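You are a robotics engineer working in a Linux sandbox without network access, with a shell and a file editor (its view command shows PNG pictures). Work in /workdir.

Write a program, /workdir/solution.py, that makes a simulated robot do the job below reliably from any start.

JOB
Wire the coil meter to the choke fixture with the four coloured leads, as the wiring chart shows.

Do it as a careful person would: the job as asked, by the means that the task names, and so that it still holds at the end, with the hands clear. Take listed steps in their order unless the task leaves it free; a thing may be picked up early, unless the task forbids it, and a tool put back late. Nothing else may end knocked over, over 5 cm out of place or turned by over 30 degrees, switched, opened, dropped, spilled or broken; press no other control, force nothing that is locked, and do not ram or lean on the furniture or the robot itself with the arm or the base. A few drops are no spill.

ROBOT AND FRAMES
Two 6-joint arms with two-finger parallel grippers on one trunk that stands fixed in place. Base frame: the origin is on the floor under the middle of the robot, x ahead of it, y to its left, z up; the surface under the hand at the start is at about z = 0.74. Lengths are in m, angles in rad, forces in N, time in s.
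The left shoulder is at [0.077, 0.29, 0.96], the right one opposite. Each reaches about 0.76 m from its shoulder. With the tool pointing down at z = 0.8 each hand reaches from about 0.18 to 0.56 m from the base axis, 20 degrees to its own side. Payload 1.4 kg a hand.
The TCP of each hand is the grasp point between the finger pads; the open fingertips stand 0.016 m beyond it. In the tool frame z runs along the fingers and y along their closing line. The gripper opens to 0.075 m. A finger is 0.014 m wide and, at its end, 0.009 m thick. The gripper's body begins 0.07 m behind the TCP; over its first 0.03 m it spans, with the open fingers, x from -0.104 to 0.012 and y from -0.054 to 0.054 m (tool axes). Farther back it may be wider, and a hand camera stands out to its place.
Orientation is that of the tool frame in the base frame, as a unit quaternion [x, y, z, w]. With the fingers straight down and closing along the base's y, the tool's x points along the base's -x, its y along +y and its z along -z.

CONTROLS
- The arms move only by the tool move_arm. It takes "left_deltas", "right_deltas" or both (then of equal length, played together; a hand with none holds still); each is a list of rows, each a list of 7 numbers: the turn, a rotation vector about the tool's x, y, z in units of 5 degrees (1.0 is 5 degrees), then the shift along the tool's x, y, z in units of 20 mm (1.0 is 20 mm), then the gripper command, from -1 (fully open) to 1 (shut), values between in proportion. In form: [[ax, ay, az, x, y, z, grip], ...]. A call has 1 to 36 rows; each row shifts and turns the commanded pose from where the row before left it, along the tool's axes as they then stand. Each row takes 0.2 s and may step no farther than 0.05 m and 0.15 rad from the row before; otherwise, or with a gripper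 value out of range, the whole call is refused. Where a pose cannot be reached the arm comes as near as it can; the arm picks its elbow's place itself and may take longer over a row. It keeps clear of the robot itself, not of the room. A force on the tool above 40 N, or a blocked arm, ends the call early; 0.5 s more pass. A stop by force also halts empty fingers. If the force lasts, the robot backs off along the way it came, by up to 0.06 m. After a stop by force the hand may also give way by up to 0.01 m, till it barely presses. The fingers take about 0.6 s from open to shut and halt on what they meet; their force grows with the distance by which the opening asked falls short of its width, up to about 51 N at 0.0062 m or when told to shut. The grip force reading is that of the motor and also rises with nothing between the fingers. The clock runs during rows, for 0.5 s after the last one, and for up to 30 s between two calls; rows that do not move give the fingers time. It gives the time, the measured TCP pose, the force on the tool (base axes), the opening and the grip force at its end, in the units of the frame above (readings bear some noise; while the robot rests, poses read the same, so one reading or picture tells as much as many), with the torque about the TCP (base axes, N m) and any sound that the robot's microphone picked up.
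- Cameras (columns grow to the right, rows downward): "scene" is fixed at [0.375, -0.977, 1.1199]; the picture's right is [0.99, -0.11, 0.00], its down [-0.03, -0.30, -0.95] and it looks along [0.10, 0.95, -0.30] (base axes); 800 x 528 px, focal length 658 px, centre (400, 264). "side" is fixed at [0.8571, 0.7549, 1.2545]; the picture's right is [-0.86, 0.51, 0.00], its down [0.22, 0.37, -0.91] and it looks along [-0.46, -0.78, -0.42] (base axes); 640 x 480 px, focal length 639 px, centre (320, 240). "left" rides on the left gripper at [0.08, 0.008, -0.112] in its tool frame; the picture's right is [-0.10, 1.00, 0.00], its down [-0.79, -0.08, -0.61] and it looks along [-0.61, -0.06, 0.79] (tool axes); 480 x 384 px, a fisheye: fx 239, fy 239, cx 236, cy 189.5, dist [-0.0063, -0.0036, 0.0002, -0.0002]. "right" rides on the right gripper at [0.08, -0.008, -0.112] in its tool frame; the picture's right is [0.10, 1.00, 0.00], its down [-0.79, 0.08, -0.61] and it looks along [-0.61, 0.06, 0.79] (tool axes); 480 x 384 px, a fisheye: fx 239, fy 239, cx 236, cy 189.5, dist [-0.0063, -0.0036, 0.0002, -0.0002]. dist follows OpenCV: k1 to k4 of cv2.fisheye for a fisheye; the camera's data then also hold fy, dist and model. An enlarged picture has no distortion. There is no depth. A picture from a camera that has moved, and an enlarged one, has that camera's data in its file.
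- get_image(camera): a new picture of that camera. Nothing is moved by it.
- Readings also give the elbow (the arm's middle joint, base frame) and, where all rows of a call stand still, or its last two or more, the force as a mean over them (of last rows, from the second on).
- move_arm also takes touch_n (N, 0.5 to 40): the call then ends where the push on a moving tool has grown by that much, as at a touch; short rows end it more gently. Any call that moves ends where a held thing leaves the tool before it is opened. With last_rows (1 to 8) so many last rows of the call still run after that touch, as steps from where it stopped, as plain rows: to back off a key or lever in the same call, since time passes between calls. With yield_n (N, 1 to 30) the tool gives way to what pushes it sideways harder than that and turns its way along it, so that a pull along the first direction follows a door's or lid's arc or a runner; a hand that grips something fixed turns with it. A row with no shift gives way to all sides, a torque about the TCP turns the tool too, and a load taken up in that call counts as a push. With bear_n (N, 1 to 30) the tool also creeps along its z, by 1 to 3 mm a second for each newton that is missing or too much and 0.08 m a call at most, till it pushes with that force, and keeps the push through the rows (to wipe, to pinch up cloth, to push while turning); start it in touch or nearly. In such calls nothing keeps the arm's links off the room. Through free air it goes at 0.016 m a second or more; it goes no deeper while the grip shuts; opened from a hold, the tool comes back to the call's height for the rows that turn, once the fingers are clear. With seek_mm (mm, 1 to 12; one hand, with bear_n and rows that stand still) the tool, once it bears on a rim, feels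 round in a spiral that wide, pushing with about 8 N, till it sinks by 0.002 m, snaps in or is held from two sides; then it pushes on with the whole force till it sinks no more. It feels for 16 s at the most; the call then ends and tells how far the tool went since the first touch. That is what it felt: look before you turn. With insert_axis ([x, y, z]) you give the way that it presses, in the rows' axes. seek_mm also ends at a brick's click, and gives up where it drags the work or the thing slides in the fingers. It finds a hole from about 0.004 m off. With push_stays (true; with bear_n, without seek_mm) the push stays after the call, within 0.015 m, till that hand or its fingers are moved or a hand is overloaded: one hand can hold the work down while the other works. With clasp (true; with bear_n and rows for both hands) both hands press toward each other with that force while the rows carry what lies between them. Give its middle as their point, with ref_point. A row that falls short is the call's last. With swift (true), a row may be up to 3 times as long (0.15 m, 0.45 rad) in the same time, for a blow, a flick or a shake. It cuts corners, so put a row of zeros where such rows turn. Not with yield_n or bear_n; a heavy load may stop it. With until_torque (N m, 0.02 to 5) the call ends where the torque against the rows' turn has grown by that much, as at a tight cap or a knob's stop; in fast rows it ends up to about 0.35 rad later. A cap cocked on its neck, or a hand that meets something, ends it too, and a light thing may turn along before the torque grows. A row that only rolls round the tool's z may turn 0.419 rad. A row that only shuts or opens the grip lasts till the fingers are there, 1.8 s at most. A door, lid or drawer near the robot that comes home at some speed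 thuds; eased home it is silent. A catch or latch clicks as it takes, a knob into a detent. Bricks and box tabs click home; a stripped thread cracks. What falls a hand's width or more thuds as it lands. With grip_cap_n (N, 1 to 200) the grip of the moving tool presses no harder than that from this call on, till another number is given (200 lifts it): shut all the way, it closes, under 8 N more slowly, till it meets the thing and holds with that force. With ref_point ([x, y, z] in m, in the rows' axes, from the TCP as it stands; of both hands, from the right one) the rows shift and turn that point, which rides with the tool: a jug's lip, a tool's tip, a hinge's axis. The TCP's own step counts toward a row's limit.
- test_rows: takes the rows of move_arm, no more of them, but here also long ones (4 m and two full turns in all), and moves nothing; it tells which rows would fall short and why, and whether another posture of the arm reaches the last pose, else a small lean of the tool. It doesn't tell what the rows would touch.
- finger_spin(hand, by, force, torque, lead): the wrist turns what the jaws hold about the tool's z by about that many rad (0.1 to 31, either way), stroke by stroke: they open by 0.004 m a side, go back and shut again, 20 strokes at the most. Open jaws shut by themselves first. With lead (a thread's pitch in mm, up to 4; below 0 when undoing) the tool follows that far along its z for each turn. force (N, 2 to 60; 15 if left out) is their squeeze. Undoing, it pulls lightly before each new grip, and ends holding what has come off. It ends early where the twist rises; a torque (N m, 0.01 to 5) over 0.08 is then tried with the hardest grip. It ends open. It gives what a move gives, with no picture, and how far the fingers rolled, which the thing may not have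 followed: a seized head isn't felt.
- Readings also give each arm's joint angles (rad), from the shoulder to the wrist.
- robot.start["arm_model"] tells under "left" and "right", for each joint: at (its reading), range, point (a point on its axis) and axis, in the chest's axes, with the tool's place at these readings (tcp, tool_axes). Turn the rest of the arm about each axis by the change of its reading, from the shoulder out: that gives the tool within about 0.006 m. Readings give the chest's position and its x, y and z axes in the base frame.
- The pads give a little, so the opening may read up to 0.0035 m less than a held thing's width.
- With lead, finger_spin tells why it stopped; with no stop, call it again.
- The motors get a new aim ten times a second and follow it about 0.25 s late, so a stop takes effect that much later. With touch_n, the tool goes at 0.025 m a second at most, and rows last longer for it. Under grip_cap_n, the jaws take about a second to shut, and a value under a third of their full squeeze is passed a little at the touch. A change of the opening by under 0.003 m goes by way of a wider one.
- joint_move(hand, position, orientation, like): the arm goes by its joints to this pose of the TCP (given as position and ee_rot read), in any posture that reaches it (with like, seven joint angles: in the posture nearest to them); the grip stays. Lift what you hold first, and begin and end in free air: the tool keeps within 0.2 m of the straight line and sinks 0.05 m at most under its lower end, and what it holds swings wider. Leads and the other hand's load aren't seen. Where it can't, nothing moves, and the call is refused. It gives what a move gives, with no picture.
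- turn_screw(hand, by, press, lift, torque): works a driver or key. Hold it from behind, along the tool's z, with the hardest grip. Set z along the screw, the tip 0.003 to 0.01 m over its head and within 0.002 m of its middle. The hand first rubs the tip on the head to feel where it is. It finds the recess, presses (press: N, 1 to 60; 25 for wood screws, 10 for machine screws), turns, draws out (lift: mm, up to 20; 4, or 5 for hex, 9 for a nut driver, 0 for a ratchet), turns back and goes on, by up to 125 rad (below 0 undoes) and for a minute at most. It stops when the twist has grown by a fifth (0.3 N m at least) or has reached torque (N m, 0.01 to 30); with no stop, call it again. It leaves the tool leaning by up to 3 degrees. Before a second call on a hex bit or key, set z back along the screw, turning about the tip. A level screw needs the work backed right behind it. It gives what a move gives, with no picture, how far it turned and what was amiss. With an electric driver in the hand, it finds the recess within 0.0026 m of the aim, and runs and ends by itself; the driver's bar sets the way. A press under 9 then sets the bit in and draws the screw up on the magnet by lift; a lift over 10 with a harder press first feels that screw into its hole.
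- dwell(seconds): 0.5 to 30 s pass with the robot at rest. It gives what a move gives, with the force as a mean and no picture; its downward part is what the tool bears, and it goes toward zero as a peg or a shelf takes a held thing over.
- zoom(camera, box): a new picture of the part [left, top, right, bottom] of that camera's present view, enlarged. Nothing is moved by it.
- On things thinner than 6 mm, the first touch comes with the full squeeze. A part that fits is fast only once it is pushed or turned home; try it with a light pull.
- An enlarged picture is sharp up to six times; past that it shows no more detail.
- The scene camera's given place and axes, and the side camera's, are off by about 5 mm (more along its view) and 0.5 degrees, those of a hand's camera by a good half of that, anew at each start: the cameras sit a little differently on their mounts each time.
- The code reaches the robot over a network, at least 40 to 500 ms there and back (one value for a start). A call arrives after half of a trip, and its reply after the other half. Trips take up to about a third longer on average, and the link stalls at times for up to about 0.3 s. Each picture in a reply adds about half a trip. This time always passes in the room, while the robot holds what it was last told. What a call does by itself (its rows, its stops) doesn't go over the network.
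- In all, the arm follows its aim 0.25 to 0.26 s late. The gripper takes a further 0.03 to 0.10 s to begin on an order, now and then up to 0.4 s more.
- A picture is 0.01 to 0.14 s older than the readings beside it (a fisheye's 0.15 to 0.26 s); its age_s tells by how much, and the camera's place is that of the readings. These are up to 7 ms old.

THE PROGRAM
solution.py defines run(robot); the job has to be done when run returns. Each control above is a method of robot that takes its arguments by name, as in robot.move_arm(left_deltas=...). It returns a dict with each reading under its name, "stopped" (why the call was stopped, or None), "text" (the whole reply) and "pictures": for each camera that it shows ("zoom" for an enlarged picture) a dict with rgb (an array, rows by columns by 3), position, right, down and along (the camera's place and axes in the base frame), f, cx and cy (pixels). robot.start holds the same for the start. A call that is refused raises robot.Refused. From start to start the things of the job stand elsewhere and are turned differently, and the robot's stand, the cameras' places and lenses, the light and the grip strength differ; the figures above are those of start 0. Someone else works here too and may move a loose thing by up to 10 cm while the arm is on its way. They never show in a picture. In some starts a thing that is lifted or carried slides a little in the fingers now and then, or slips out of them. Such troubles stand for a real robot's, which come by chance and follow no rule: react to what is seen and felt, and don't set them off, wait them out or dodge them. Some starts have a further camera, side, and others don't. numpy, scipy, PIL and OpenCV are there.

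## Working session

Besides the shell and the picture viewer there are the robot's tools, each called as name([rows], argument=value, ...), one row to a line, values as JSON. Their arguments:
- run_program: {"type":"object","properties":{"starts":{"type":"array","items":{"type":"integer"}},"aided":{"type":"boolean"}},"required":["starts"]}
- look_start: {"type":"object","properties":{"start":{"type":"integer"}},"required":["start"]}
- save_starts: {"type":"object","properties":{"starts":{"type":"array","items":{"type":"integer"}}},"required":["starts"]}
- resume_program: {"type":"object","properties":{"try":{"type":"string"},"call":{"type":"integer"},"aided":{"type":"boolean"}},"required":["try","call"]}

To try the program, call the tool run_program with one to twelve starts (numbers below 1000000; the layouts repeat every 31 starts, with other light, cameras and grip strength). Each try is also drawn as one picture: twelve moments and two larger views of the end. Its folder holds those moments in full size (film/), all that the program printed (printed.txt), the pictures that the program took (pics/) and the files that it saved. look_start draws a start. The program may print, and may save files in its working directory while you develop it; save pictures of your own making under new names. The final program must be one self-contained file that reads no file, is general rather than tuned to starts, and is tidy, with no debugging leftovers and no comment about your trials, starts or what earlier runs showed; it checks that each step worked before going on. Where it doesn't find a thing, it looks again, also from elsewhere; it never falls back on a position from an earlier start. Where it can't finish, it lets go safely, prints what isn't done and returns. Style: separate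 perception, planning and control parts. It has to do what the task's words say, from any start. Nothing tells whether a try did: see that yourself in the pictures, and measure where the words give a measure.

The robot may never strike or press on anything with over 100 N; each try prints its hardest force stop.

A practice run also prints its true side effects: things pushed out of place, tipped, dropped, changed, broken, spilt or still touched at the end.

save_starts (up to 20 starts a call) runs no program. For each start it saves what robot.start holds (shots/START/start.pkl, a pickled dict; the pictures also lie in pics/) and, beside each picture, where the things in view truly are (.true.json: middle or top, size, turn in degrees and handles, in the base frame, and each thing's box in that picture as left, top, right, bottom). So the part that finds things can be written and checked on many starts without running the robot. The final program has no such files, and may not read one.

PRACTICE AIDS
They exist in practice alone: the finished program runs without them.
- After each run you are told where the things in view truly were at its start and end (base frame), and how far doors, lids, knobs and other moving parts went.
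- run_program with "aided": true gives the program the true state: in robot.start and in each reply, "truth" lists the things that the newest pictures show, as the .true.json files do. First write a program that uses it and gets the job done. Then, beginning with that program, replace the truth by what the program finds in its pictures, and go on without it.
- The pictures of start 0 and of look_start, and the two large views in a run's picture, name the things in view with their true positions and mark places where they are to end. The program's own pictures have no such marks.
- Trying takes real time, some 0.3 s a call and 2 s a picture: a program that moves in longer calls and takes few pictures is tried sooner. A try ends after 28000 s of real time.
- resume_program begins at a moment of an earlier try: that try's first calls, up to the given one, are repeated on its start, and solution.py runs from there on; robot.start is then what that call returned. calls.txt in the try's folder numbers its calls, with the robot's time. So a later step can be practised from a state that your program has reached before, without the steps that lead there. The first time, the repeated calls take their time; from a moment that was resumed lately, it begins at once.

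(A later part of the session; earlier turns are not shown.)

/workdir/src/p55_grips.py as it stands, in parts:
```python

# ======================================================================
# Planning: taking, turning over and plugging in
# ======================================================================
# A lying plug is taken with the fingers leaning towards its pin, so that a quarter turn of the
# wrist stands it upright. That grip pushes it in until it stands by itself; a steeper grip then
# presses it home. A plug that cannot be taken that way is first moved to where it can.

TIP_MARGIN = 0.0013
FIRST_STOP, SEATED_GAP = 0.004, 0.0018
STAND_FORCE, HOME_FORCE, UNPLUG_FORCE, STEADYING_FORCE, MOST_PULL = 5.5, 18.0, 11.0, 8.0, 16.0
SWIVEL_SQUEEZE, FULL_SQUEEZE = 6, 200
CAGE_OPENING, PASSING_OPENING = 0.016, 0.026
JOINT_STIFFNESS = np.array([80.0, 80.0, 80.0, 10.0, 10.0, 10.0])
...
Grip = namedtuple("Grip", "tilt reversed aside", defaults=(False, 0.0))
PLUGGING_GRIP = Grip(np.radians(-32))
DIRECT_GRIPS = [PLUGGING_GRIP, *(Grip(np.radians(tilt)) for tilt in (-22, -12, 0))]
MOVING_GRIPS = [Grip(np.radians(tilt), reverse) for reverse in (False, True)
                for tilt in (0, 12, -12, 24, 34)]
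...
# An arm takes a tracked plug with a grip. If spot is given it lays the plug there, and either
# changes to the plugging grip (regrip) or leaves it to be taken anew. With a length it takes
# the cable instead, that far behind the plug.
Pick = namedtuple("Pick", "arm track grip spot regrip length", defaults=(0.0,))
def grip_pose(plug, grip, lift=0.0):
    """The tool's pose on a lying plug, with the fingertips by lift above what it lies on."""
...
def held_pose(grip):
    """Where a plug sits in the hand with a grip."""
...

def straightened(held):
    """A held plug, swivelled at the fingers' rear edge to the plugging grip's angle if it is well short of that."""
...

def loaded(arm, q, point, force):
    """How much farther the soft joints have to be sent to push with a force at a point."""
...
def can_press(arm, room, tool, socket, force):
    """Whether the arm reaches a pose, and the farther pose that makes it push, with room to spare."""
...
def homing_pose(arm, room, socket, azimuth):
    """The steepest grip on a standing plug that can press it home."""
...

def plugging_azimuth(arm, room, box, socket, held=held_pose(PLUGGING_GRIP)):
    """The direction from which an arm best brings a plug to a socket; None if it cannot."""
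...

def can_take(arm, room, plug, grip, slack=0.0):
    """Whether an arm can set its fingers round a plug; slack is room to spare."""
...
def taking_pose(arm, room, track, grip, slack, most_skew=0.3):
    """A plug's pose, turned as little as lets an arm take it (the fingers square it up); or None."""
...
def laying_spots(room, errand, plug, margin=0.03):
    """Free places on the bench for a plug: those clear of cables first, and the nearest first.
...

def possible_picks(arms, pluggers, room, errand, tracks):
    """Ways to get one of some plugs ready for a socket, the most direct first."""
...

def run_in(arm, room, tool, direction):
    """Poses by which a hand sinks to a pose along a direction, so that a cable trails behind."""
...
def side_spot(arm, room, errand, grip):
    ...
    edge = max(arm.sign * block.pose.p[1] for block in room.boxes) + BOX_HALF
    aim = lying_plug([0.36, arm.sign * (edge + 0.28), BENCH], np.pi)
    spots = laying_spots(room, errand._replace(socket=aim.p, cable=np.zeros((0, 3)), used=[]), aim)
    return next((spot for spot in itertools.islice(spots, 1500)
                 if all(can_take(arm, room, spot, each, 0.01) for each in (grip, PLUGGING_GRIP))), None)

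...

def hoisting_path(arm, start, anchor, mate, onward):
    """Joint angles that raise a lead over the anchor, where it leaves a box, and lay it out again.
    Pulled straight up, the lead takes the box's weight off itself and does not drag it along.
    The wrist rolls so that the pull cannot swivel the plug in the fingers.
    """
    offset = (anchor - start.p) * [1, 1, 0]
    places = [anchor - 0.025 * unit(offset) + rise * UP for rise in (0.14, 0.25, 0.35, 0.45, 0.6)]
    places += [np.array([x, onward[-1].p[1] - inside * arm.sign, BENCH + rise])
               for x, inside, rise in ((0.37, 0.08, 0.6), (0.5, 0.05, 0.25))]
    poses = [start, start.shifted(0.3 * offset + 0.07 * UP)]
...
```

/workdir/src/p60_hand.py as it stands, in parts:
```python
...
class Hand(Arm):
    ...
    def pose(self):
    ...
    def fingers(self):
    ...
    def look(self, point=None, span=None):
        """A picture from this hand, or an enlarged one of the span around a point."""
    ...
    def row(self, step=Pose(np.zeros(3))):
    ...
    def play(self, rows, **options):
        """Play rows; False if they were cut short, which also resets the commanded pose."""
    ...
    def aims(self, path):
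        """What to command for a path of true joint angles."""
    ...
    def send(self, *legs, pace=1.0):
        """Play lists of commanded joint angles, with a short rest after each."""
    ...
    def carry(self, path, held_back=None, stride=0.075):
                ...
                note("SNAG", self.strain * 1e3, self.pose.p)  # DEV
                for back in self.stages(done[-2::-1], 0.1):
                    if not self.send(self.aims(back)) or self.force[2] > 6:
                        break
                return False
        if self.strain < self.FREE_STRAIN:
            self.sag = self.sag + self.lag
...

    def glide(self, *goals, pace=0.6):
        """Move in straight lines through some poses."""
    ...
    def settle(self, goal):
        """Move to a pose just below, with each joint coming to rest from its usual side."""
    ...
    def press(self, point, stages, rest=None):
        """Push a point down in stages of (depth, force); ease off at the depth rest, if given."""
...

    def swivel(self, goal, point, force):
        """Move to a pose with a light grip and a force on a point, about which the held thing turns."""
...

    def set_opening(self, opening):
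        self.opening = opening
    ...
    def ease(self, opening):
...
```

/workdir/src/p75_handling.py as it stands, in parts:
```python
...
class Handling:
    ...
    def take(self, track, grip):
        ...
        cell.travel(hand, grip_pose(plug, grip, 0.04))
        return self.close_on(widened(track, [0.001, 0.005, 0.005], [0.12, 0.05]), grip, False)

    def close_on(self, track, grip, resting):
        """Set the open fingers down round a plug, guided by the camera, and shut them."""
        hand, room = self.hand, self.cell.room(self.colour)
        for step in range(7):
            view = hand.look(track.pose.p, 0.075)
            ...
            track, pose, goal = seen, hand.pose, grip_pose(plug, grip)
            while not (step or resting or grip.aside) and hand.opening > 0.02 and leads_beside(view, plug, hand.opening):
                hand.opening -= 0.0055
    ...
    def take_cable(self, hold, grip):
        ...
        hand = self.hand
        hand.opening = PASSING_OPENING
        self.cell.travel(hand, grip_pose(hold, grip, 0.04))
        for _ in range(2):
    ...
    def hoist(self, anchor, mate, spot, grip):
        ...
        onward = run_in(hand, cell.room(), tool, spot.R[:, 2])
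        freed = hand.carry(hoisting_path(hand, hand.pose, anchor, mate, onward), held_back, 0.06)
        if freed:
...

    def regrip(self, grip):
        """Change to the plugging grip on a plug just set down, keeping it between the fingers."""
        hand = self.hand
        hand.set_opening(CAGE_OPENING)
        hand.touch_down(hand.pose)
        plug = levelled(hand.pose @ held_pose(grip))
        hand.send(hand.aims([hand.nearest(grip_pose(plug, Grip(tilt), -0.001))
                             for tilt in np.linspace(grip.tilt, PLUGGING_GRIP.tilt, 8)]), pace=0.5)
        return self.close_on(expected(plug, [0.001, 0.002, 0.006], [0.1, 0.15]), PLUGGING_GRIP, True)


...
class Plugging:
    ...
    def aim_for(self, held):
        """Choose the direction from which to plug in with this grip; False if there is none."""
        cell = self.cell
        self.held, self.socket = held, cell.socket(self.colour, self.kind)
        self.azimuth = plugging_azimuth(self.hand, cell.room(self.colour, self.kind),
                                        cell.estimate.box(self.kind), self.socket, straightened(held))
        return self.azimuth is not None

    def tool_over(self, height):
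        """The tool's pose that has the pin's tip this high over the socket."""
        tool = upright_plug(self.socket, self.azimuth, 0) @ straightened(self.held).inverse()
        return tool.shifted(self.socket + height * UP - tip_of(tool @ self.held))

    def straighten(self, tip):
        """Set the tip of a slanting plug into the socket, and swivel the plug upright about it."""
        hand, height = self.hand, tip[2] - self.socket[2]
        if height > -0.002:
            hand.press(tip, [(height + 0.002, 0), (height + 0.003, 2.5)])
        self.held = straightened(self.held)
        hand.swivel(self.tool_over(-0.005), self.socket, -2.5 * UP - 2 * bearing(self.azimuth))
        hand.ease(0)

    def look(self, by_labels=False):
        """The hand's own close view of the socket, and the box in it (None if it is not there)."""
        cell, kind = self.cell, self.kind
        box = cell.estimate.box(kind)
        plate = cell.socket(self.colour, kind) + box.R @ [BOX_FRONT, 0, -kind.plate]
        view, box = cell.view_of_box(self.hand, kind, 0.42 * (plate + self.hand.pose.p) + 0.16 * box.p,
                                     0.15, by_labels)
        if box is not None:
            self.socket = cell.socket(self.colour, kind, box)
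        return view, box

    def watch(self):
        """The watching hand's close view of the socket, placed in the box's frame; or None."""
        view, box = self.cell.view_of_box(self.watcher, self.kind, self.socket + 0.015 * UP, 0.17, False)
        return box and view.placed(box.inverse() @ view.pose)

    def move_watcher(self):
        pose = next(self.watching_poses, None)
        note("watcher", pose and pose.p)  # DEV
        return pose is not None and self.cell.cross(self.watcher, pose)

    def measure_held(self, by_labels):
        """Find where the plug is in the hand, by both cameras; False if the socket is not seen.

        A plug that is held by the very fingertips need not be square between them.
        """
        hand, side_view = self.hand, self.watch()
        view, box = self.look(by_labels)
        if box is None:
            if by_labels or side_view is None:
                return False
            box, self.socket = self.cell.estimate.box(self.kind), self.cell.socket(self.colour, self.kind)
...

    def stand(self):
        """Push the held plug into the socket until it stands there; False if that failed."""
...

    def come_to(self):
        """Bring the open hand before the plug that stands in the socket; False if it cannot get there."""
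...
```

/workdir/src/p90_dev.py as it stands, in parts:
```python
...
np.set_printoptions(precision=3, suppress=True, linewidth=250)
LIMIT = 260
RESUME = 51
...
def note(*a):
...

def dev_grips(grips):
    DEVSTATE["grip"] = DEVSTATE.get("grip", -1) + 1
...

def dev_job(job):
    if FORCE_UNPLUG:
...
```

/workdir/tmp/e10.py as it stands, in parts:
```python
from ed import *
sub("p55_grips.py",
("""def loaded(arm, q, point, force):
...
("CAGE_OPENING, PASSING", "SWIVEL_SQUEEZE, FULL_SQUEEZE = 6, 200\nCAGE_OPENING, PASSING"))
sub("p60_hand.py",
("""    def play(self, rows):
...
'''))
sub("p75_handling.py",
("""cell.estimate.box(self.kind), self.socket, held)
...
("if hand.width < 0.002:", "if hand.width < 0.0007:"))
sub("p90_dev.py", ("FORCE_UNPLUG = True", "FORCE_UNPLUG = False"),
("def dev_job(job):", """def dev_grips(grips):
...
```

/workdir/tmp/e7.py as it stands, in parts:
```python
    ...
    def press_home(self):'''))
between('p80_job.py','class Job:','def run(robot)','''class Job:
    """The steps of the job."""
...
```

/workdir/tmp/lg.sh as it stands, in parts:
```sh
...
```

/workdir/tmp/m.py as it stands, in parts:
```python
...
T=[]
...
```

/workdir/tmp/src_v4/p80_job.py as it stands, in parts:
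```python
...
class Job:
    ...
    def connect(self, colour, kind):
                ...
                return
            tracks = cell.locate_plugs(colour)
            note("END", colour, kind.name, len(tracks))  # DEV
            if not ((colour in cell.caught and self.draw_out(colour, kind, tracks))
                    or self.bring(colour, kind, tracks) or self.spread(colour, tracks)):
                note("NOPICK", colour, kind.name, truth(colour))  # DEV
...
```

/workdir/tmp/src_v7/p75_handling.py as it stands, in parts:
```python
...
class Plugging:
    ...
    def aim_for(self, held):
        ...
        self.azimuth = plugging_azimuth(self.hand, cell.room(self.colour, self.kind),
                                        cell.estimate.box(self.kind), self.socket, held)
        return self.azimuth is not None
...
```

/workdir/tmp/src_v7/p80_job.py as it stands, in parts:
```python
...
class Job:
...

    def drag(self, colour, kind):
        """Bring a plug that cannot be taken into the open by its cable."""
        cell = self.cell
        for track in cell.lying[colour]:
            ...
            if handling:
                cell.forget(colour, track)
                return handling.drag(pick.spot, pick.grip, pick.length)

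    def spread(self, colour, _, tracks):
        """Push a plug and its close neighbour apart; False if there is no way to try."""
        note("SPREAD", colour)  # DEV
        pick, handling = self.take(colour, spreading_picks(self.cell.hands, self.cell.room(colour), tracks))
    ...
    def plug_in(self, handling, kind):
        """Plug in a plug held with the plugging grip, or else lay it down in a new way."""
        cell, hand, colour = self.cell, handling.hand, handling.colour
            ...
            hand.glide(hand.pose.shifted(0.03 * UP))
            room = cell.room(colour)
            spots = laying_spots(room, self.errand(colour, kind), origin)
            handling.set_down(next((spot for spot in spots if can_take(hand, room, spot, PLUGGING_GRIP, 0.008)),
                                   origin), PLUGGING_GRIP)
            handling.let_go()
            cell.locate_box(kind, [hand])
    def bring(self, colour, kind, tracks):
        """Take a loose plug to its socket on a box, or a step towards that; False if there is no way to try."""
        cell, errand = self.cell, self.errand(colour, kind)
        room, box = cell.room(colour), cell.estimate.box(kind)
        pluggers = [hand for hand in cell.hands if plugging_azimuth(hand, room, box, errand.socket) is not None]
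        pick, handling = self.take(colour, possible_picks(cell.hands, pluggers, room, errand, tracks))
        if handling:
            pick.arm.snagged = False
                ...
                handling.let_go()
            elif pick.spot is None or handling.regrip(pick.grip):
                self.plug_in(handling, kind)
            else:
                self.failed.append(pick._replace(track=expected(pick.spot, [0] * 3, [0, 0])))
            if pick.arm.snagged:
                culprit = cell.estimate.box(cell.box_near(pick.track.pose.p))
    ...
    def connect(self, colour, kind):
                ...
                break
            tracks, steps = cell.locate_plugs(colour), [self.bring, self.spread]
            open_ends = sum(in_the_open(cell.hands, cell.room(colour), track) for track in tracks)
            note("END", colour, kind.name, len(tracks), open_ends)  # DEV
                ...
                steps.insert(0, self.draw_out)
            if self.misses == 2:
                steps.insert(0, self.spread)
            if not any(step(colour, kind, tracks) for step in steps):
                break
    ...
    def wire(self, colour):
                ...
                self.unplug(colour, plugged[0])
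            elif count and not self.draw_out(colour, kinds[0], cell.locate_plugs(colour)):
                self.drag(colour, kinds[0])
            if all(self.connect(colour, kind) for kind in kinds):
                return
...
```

View /workdir/tmp/a.png

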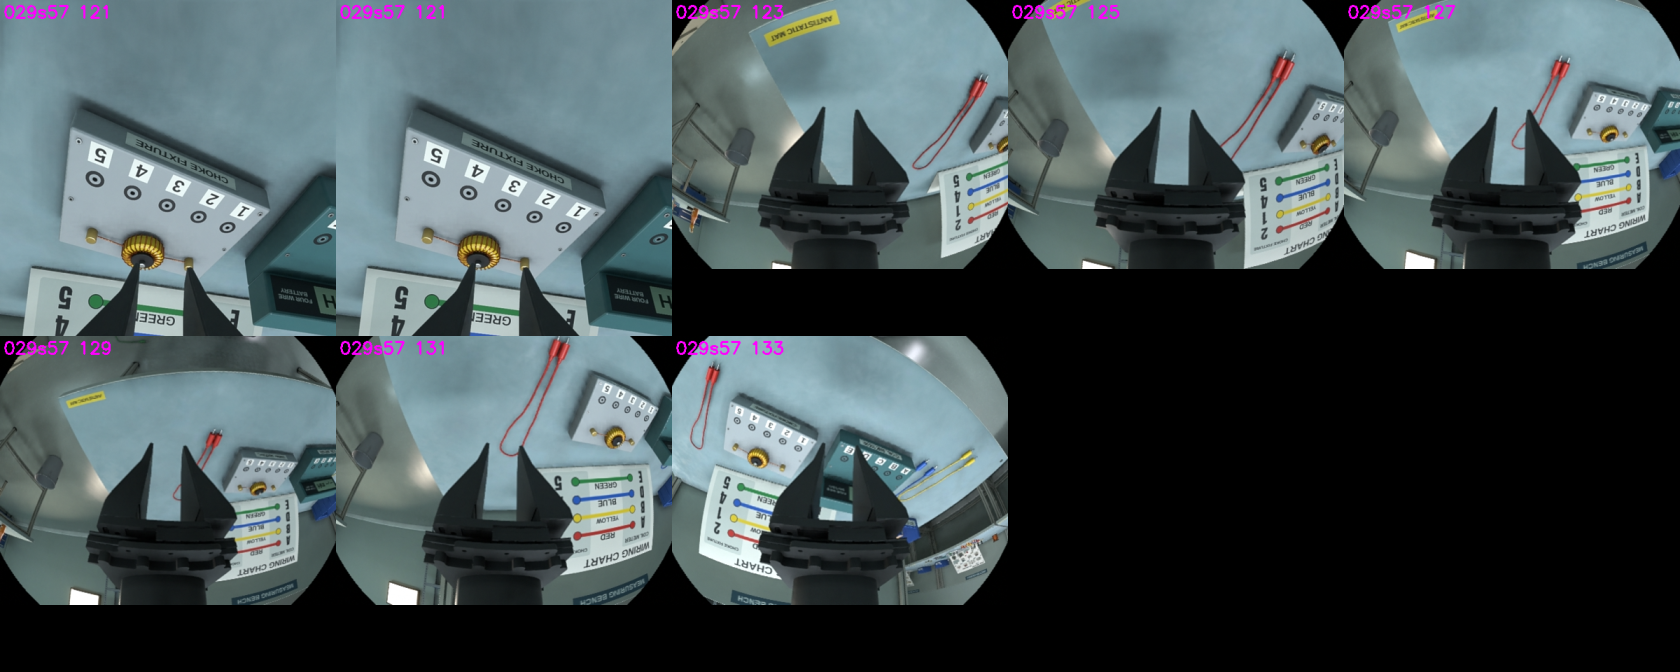

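```bash
cd /workdir; W=120 tmp/lg.sh 029_start59 1146 1161 " (play|SNAG) "; W=120 tmp/lg.sh 029_start59 641 650 " (play|SNAG) "; cd tmp; python m.py 029s59:1054 1120 1130 1163 1166 558 592 635 651 0.75
```

```text
#1146 1890s play left 3 [0.333 0.298 0.756] strain 4.4 F (-2.4 -1 6.5) w 0.011 
#1147 1892s play left 1 [0.333 0.297 0.757] strain 5.2 F (0.100 -0.300 1) w 0.016 
#1148 1893s play left 2 [0.333 0.298 0.756] strain 1.871 F (0.900 -0.200 1.800) w 0.016 
#1149 1898s play left 20 [0.344 0.308 0.763] strain 7.5 F (-0.600 0.100 4.5) w 0.016 
#1151 1899s play left 2 [0.344 0.308 0.763] strain 0.962 F (0.900 0.800 1.400) w 0.011 
#1152 1901s play left 5 [0.343 0.309 0.825] strain 5.4 F (0.700 -1.100 -0.700) w 0.011 
#1153 1903s play left 5 [0.344 0.308 0.892] strain 4.1 F (-0.300 0.800 0.300) w 0.011 
#1154 1905s play left 7 [0.380 0.271 0.884] strain 4.2 F (-0.700 0.700 -0.400) w 0.011 
#1155 1907s play left 7 [0.423 0.207 0.875] strain 3.3 F (-0.400 0.200 -0.100) w 0.011 
#1156 1909s play left 5 [0.446 0.150 0.877] strain 3.8 F (-0.500 -0.400 -0.400) w 0.011 
#1157 1911s play left 5 [0.460 0.091 0.888] strain 9.7 F (1.400 1.600 -0.500) w 0.011 
#1158 1912s play left 5 [0.458 0.046 0.900] strain 37.6 F (0.200 5.7 -2.3) w 0.011 
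#1158 1912s SNAG 37.6 [0.458 0.046 0.900]
#1159 1914s play left 7 [0.463 0.047 0.903] strain 57.9 F (1.500 -0.300 0) w 0.011 (stops so far: 1, the hardest at 40 N
#1160 1915s play left 2 [0.463 0.047 0.903] strain 1.592 F (0.800 -1.100 -0.400) w 0.026 (heard: thud stops so far: 1, t
#1161 1917s play left 4 [0.463 0.049 0.931] strain 2.6 F (-3.2 2.7 -2.4) w 0.026 (stops so far: 1, the hardest at 40 N)
#642 1050s play left 5 [0.332 0.100 0.754] strain 3.8 F (-1.100 0.700 3.2) w 0.030 
#644 1052s play left 2 [0.332 0.100 0.754] strain 1.421 F (0.900 -0.300 1.200) w 0.011 
#645 1054s play left 5 [0.337 0.126 0.792] strain 11.0 F (2.6 -2.3 -0.600) w 0.011 
#646 1055s play left 5 [0.341 0.156 0.790] strain 41.1 F (4.0 -5.2 -0.900) w 0.011 
#646 1055s SNAG 41.1 [0.341 0.156 0.790]
#647 1057s play left 6 [0.329 0.141 0.796] strain 6.0 F (0.100 0.500 -0.200) w 0.011 
#648 1059s play left 6 [0.332 0.100 0.754] strain 0.729 F (0.200 -0.500 -0.200) w 0.011 
#649 1061s play left 2 [0.334 0.101 0.754] strain 2.3 F (0.800 -0.300 1) w 0.026 
#650 1062s play left 4 [0.333 0.103 0.781] strain 3.7 F (0.100 -0.400 0) w 0.026 
```

View /workdir/tmp/a.png

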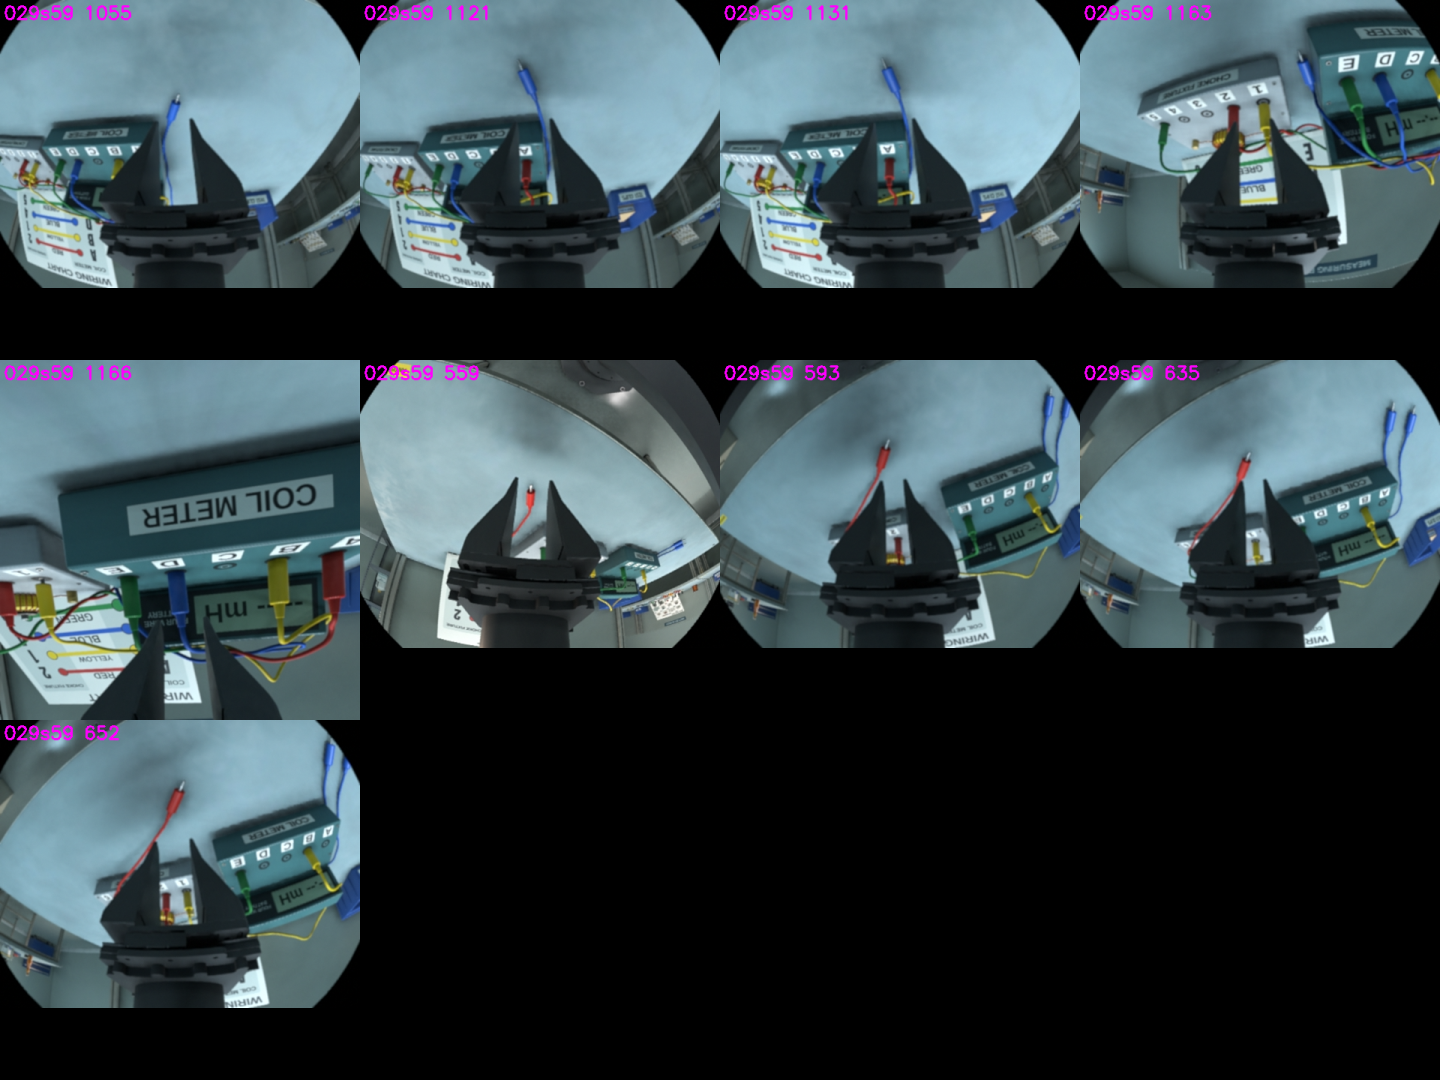

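```bash
cd /workdir; cat > tmp/e11.py <<'EOF'
from ed import *
sub("p55_grips.py",
("""# A lying plug is taken with the fingers leaning towards its pin, so that a quarter turn of the
# wrist stands it upright. That grip pushes it in until it stands by itself; a steeper grip then
# presses it home. A plug that cannot be taken that way is first moved to where it can.
""", """# A lying plug is best taken with the fingers leaning towards its pin, so that a turn of the wrist
# stands it upright. One that is held more squarely is swivelled upright in a light grip, with its
# tip in the socket. It is pushed in until it stands by itself; a steeper grip then presses it home.
"""),
("SWIVEL_SQUEEZE, FULL_SQUEEZE = 6, 200\nCAGE_OPENING, PASSING_OPENING = 0.016, 0.026", "SWIVEL_SQUEEZE, FULL_SQUEEZE = 4, 200\nPASSING_OPENING = 0.026"),
("""PLUGGING_GRIP = Grip(np.radians(-32))
DIRECT_GRIPS = [PLUGGING_GRIP, *(Grip(np.radians(tilt)) for tilt in (-22, -12, 0))]
""", """PLUGGING_GRIP, SQUARE_GRIP = Grip(np.radians(-32)), Grip(0.0)
DIRECT_GRIPS = [PLUGGING_GRIP, Grip(np.radians(-12)), SQUARE_GRIP]
"""),
("""# changes to the plugging grip (regrip)""", """# swivels it to the square grip (regrip)"""))
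between("p55_grips.py", "def straightened(held):", "def loaded(", '''def slant(held):
    """How far a held plug is from the angle that it has in the plugging grip."""
    return np.arctan2(held.R[0, 2], held.R[2, 2]) - np.pi / 2 - PLUGGING_GRIP.tilt


def straightened(held):
    """A held plug swivelled so as to have no slant, unless the wrist can make up for it."""
    turn = slant(held) if slant(held) > 0.05 else 0
    return held.turned(rotation([0, -turn, 0]), held.apply([0, 0, -0.7 * FINGER_HALF]))


def plugging_pose(socket, azimuth, held, height):
    """The tool's pose, turned as for plugging in, that has a held plug's tip this high over a socket."""
    tool = upright_plug(socket, azimuth, 0) @ straightened(held).inverse()
    return tool.shifted(socket + height * UP - tip_of(tool @ held))


''')
between("p55_grips.py", "def plugging_azimuth(", "def can_take(", '''def can_plug(arm, room, socket, azimuth, held):
    """Whether an arm can set a held plug on a socket from this direction, and push it in."""
    stages = (held, -0.003), (straightened(held), FIRST_STOP - PIN_LENGTH)
    return (all(can_press(arm, room, plugging_pose(socket, azimuth, *stage), socket, STAND_FORCE) for stage in stages)
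            and arm.reaches(plugging_pose(socket, azimuth, held, 0.03)))


def plugging_azimuth(arm, room, box, socket, held):
    """The direction from which an arm best brings a held plug to a socket; None if it cannot."""
    square, outward = heading(box.R[:, 0]), arm.outward(socket)
    azimuths = sorted(square + np.radians(np.arange(-50, 51, 5)),
                      key=lambda a: (a - square) ** 2 + 0.6 * (a - outward) ** 2)
    return next((azimuth for azimuth in azimuths if can_plug(arm, room, socket, azimuth, held)
                 and homing_pose(arm, room, socket, azimuth)), None)


''')
between("p55_grips.py", "def possible_picks(", "def run_in(", '''def possible_picks(arms, room, box, errand, tracks):
    """Ways to get one of some plugs ready for a socket on a box, the most direct first."""
    @functools.cache
    def pluggers(grip):
        return [arm for arm in arms if plugging_azimuth(arm, room, box, errand.socket, held_pose(grip)) is not None]

    tracks = sorted(tracks, key=lambda track: np.linalg.norm(track.pose.p - errand.socket))
    for grip, track in itertools.product(DIRECT_GRIPS, tracks):
        for arm in pluggers(grip):
            plug = taking_pose(arm, room, track, grip, 0.003)
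            if plug and (grip is SQUARE_GRIP or not room.cables_at(plug, 0.012, 0.03, 0.018)):
                yield Pick(arm, track, grip, None, False)
    last = SQUARE_GRIP if pluggers(SQUARE_GRIP) else PLUGGING_GRIP
    for regrip, track in itertools.product((True, False) if last is SQUARE_GRIP else (False,), tracks):
        holds = [(arm, grip) for grip in MOVING_GRIPS for arm in (pluggers(last) if regrip else arms)
                 if not (regrip and (grip.reversed or grip.tilt <= 0)) and taking_pose(arm, room, track, grip, 0.002)]
        for spot in laying_spots(room, errand, levelled(track.pose)):
            if not holds:
                break
            takers = [arm for arm in pluggers(last) if can_take(arm, room, spot, last, 0.006 if regrip else 0.02)]
            for arm, grip in list(holds):
                if (arm in takers if regrip else takers) and can_take(arm, room, spot, grip, 0.005):
                    holds.remove((arm, grip))
                    yield Pick(arm, track, grip, spot, regrip)


''')
sub("p55_grips.py",
("aim = lying_plug([0.36, arm.sign * (edge + 0.28), BENCH], np.pi)", "aim = lying_plug([errand.bench.front + 0.1, arm.sign * (edge + 0.25), BENCH], np.pi)"),
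("for each in (grip, PLUGGING_GRIP)", "for each in (grip, SQUARE_GRIP)"),
("def hoisting_path(arm, start, anchor, mate, onward):", "def hoisting_path(arm, start, anchor, mate, front, onward):"),
("""    The wrist rolls so that the pull cannot swivel the plug in the fingers.
""", """    The wrist rolls so that the pull cannot swivel the plug in the fingers. The free end comes
    down well behind the bench's front.
"""),
("""np.array([x, onward[-1].p[1] - inside * arm.sign, BENCH + rise])
               for x, inside, rise in ((0.37, 0.08, 0.6), (0.5, 0.05, 0.25))]""",
"""np.array([front + behind, onward[-1].p[1] - inside * arm.sign, BENCH + rise])
               for behind, inside, rise in ((0.16, 0.06, 0.6), (0.27, 0.04, 0.25))]"""))

between("p60_hand.py", "    def swivel(", "    def set_opening(", '''    def swivel(self, poses, point, force):
        """Move through poses with a light grip and a force on a point, so that the held thing turns in the fingers."""
        path = [self.nearest(pose, 0) for pose in poses]
        self.play([self.row()], grip_cap_n=SWIVEL_SQUEEZE)
        self.send([aim + loaded(self, q, point, force) for aim, q in zip(self.aims(path), path)], pace=0.25)
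        self.play([self.row()], grip_cap_n=FULL_SQUEEZE)
        self.ease(0)

''')
sub("p60_hand.py",
("""                for back in self.stages(done[-2::-1], 0.1):
                    if not self.send(self.aims(back)) or self.force[2] > 6:
                        break
                return False
""", """                self.go_back(done[-2::-1])
                return False
"""),
("""    def glide(self, *goals""", '''    def go_back(self, path):
        """Follow a path that the hand has just come, until it is down again."""
        stops = 0
        for stage in self.stages(path, 0.1):
            stops += not self.send(self.aims(stage))
            if stops == 2 or self.force[2] > 6:
                break

    def glide(self, *goals'''))

sub("p75_handling.py",
("[0.12, 0.05]), grip, False)", "[0.12, 0.05]), grip)"),
("def close_on(self, track, grip, resting):", "def close_on(self, track, grip):"),
("""        hand, room = self.hand, self.cell.room(self.colour)
        for step in range(7):""", """        hand, room, resting = self.hand, self.cell.room(self.colour), False
        for step in range(7):"""),
("while not (step or resting or grip.aside) and", "while not (step or grip.aside) and"),
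("""        hand.opening = PASSING_OPENING
        self.cell.travel(hand, grip_pose(hold, grip, 0.04))""", """        hand.opening = 0.018
        self.cell.travel(hand, grip_pose(hold, grip, 0.04))"""),
("hoisting_path(hand, hand.pose, anchor, mate, onward)", "hoisting_path(hand, hand.pose, anchor, mate, cell.bench.front, onward)"),
("self.socket, straightened(held))", "self.socket, held)"))
between("p75_handling.py", "    def regrip(self, grip):", "# ======================================================================\n# Control: plugging in", '''    def regrip(self, grip):
        """Change to the square grip on a plug just set down, swivelling it against the bench."""
        hand = self.hand
        plug = levelled(hand.pose @ held_pose(grip))
        hand.swivel([grip_pose(plug, Grip(tilt)) for tilt in np.linspace(grip.tilt, -0.08, 6)], plug.p, -3 * UP)
        self.held = held_pose(SQUARE_GRIP)
        note("REGRIP", hand.width * 1e3, hand.pose.p - grip_pose(plug, SQUARE_GRIP).p)  # DEV


''')
between("p75_handling.py", "    def tool_over(self, height):", "    def look(self, by_labels=False):", '''    def tool_over(self, height):
        return plugging_pose(self.socket, self.azimuth, self.held, height)

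''')
between("p75_handling.py", "    def stand(self):", "    def come_to(self):", '''    def straighten(self, tip):
        """Set the tip of a slanting plug into the socket, and swivel the plug upright about it."""
        hand, height = self.hand, tip[2] - self.socket[2]
        if height > -0.0015:
            hand.press(tip, [(height + 0.002, 0), (height + 0.003, 2.5)])
        self.held = straightened(self.held)
        hand.swivel([self.tool_over(-0.005)], self.socket, -3 * (UP + bearing(self.azimuth)))

    def push_in(self, tip):
        """Push the plug down to the socket's first stop, gently until its tip has found the hole."""
        height = tip[2] - self.socket[2]
        depth = height + PIN_LENGTH - FIRST_STOP
        stages = [(height + 0.002, 0), (height + 0.005, 1.5), (depth, 3.5), (depth + 0.002, STAND_FORCE)]
        self.hand.press(tip, [stage for stage in stages if stage[0] > 0], depth)

    def stand(self):
        """Bring the held plug into the socket until it stands there; False if that failed."""
        hand, room = self.hand, self.cell.room(self.colour, self.kind)
        self.watching_poses = itertools.islice(self.watcher.watching_poses(room, self.socket, self.azimuth), 0, 9, 3)
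        self.move_watcher()
        misses, pushed, tolerance = 0, False, 0.001
        for step in range(18):
            if not hand.holds_plug or not self.measure_held(step == 0):
                return False
            tip = tip_of(hand.pose @ self.held)
            height, miss = tip[2] - self.socket[2], np.linalg.norm((tip - self.socket)[:2])
            lean = angle_between((hand.pose @ straightened(self.held)).R[:, 2], -UP)
            entered = height < -0.003 or (height < -0.0015 and miss < 0.0015)
            note("stand", self.colour, self.kind.name, "tip", (tip - self.socket) @ rotation(self.azimuth * UP) * 1e3, "lean", (hand.pose @ self.held).R[:, 2] @ rotation(self.azimuth * UP)[:, :2] * 57.3, "held", held_pose(PLUGGING_GRIP).local(self.held.p) * 1e3, slant(self.held) * 57.3, truth(self.colour))  # DEV
            if height < -0.007:
                return True
            if pushed and not entered:
                misses, pushed = misses + 1, False
                hand.glide(hand.pose.shifted(0.005 * UP))
                if misses == 3:
                    return False
            elif entered or (height < 0.006 and miss < tolerance and lean < 0.06):
                pushed = slant(self.held) < (0.05 if pushed else 0.13)
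                self.push_in(tip) if pushed else self.straighten(tip)
            elif can_plug(hand, room, self.socket, self.azimuth, self.held) or self.aim_for(self.held):
                hand.settle(self.tool_over(0.012 if height > 0.025 else 0.003))
                tolerance = min(tolerance + 0.00015, 0.002)
            else:
                return False
        return False

''')
sub("p75_handling.py", ("""                self.push_in(tip) if pushed else self.straighten(tip)
""", """                if pushed:
                    self.push_in(tip)
                else:
                    self.straighten(tip)
"""))

sub("p80_job.py",
("""    def drag(self, colour, kind):
        \"\"\"Bring a plug that cannot be taken into the open by its cable.\"\"\"
""", """    def drag(self, colour, kind, _):
        \"\"\"Bring a plug into the open by its cable; False if there is no way to try.\"\"\"
"""),
("""                cell.forget(colour, track)
                return handling.drag(pick.spot, pick.grip, pick.length)
""", """                cell.forget(colour, track)
                handling.drag(pick.spot, pick.grip, pick.length)
            if pick:
                return True
        return False
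"""),
("Plug in a plug held with the plugging grip, or else", "Plug in the held plug, or else"),
("""            room = cell.room(colour)
            spots = laying_spots(room, self.errand(colour, kind), origin)
            handling.set_down(next((spot for spot in spots if can_take(hand, room, spot, PLUGGING_GRIP, 0.008)),
                                   origin), PLUGGING_GRIP)
""", """            room, grip = cell.room(colour), Grip(PLUGGING_GRIP.tilt + np.clip(slant(plugging.held), 0, 1))
            spots = laying_spots(room, self.errand(colour, kind), origin)
            handling.set_down(next((spot for spot in spots if can_take(hand, room, spot, grip, 0.008)), origin), grip)
"""),
("""        cell, errand = self.cell, self.errand(colour, kind)
        room, box = cell.room(colour), cell.estimate.box(kind)
        pluggers = [hand for hand in cell.hands if plugging_azimuth(hand, room, box, errand.socket) is not None]
        pick, handling = self.take(colour, possible_picks(cell.hands, pluggers, room, errand, tracks))
""", """        cell = self.cell
        pick, handling = self.take(colour, possible_picks(cell.hands, cell.room(colour), cell.estimate.box(kind),
                                                          self.errand(colour, kind), tracks))
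"""),
("""            elif pick.spot is None or handling.regrip(pick.grip):
                self.plug_in(handling, kind)
            else:
                self.failed.append(pick._replace(track=expected(pick.spot, [0] * 3, [0, 0])))
""", """            else:
                if pick.regrip:
                    handling.regrip(pick.grip)
                self.plug_in(handling, kind)
"""),
("""            tracks, steps = cell.locate_plugs(colour), [self.bring, self.spread]
""", """            tracks = cell.locate_plugs(colour)
            freeing = [self.spread, self.drag] if count % 2 else [self.drag, self.spread]
            steps = [*freeing, self.bring] if self.misses == 2 else [self.bring, *freeing]
"""),
("""            if self.misses == 2:
                steps.insert(0, self.spread)
""", ""),
("""            elif count and not self.draw_out(colour, kinds[0], cell.locate_plugs(colour)):
                self.drag(colour, kinds[0])
""", """            elif count:
                self.draw_out(colour, kinds[0], cell.locate_plugs(colour))
"""))
between("p90_dev.py", "def dev_grips(", "def dev_job(", "")
sub("p90_dev.py", ("LIMIT = 260", "LIMIT = 1000"))
EOF
cd tmp && python e11.py && python build.py && cd .. && python -c "import solution"; cat tmp/t43.py
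```

```text
2642 lines
from lib import *
W={'red':(0,1),'yellow':(1,0),'blue':(3,3),'green':(4,4)}
D4=float(sys.argv[1]) if len(sys.argv)>1 else -0.08
nrel=0
for st in range(31):
    d=start(st); T=things(st); chest=Pose(d['chest position'],nearest_rotation(np.array(d['chest axes']).T)); E=Estimate(); E.state[[3,9]]=D4
    arms=[Arm(s,Chain(d['arm_model'][s],chest),E) for s in ('left','right')]
    boxes={k:true_box(T,k) for k in KINDS}; m=boxes[METER].p; bench=Bench(m[0]-.215,m[1]-.55,m[1]+.4)
    L={c:[] for c in COLOURS}
    for t in T:
        if 'plug' in t['name']:
            h=np.radians(t['yaw']-90); p=np.array(t['centre'])+-0.003*bearing(h); p[2]=BENCH+PLUG_RADIUS; L[t['name'].split()[0]].append(lying_plug(p,h))
    standing=[]; s=f'{st:2d} '; t0=time.time(); tm=0
    room=Room(boxes); s+=''.join('.' if in_the_open(arms,room,Track(p,0,0)) else c[0] for c in COLOURS for p in L[c])
    t1=time.time(); s+=' '+' '.join('%.2f'%(lambda q:q.p[1]-m[1] if q else 9)(side_spot(a,room,Errand(m,None,np.zeros((0,3)),[],Bench(m[0]-.215,m[1]-.63,m[1]+.4)),g)) for a in arms for g in (PLUGGING_GRIP,Grip(0,True)))+' %.1fs'%(time.time()-t1)
    for c in ('green','red','yellow','blue'):
        mate=None
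        for k in (KINDS if c in('yellow','blue') else KINDS[::-1]):
            sock=boxes[k].apply(socket_place(W[c][KINDS.index(k)]))
            room=Room(boxes,standing,[p for v in L.values() for p in v]); t=time.time()
            az=[plugging_azimuth(a,room,boxes[k],sock) for a in arms]
            pk=next(possible_picks(arms,[a for a,z in zip(arms,az) if z is not None],room,Errand(sock,mate,np.zeros((0,3)),[],bench),[Track(p,0,0) for p in L[c]]),None); tm=max(tm,time.time()-t)
            s+=f'|{c[0]}{k.name[0]} '+''.join('-' if a is None else '+' for a in az)
            if pk is None: s+=' NONE '
            else:
                s+=' '+pk.arm.side[0].upper()+('!' if pk.spot and not pk.regrip else '')+'w%d'%len(list(arms[1-arms.index(pk.arm)].watching_poses(room,sock,az[arms.index(pk.arm)] or 0)))
                if pk.spot: nrel+=1; s+=f'{np.degrees(pk.grip.tilt):.0f}>{np.linalg.norm(pk.spot.p-pk.track.pose.p)*100:.0f},{np.degrees(wrap(heading(pk.spot.R[:,2])-heading(pk.track.pose.R[:,2]))):.0f}'
                L[c].remove(pk.track.pose)
            standing.append(upright_plug(sock,0,0)); mate=sock
    print(s,f'{tm:.1f}s')
print(nrel)
```

```bash
cd /workdir; wc -l src/*; cat tmp/t43.py; ls runs | tail -8
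```

```text
    98 src/p00_head.py
    63 src/p05_chain.py
   150 src/p10_view.py
   253 src/p20_panels.py
   307 src/p30_plugs.py
    83 src/p40_chart.py
    68 src/p45_estimate.py
   179 src/p50_room.py
   276 src/p55_grips.py
   226 src/p60_hand.py
   298 src/p70_cell.py
   327 src/p75_handling.py
   229 src/p80_job.py
    85 src/p90_dev.py
  2642 total
from lib import *
W={'red':(0,1),'yellow':(1,0),'blue':(3,3),'green':(4,4)}
D4=float(sys.argv[1]) if len(sys.argv)>1 else -0.08
nrel=0
for st in range(31):
    d=start(st); T=things(st); chest=Pose(d['chest position'],nearest_rotation(np.array(d['chest axes']).T)); E=Estimate(); E.state[[3,9]]=D4
    arms=[Arm(s,Chain(d['arm_model'][s],chest),E) for s in ('left','right')]
    boxes={k:true_box(T,k) for k in KINDS}; m=boxes[METER].p; bench=Bench(m[0]-.215,m[1]-.55,m[1]+.4)
    L={c:[] for c in COLOURS}
    for t in T:
        if 'plug' in t['name']:
            h=np.radians(t['yaw']-90); p=np.array(t['centre'])+-0.003*bearing(h); p[2]=BENCH+PLUG_RADIUS; L[t['name'].split()[0]].append(lying_plug(p,h))
    standing=[]; s=f'{st:2d} '; t0=time.time(); tm=0
    room=Room(boxes); s+=''.join('.' if in_the_open(arms,room,Track(p,0,0)) else c[0] for c in COLOURS for p in L[c])
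    t1=time.time(); s+=' '+' '.join('%.2f'%(lambda q:q.p[1]-m[1] if q else 9)(side_spot(a,room,Errand(m,None,np.zeros((0,3)),[],Bench(m[0]-.215,m[1]-.63,m[1]+.4)),g)) for a in arms for g in (PLUGGING_GRIP,Grip(0,True)))+' %.1fs'%(time.time()-t1)
    for c in ('green','red','yellow','blue'):
        mate=None
        for k in (KINDS if c in('yellow','blue') else KINDS[::-1]):
            sock=boxes[k].apply(socket_place(W[c][KINDS.index(k)]))
            room=Room(boxes,standing,[p for v in L.values() for p in v]); t=time.time()
            az=[plugging_azimuth(a,room,boxes[k],sock) for a in arms]
            pk=next(possible_picks(arms,[a for a,z in zip(arms,az) if z is not None],room,Errand(sock,mate,np.zeros((0,3)),[],bench),[Track(p,0,0) for p in L[c]]),None); tm=max(tm,time.time()-t)
            s+=f'|{c[0]}{k.name[0]} '+''.join('-' if a is None else '+' for a in az)
            if pk is None: s+=' NONE '
            else:
                s+=' '+pk.arm.side[0].upper()+('!' if pk.spot and not pk.regrip else '')+'w%d'%len(list(arms[1-arms.index(pk.arm)].watching_poses(room,sock,az[arms.index(pk.arm)] or 0)))
                if pk.spot: nrel+=1; s+=f'{np.degrees(pk.grip.tilt):.0f}>{np.linalg.norm(pk.spot.p-pk.track.pose.p)*100:.0f},{np.degrees(wrap(heading(pk.spot.R[:,2])-heading(pk.track.pose.R[:,2]))):.0f}'
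                L[c].remove(pk.track.pose)
            standing.append(upright_plug(sock,0,0)); mate=sock
    print(s,f'{tm:.1f}s')
print(nrel)
026_start55
028_start51
029_start41
029_start53
029_start57
029_start59
030_start62
030_start68
```

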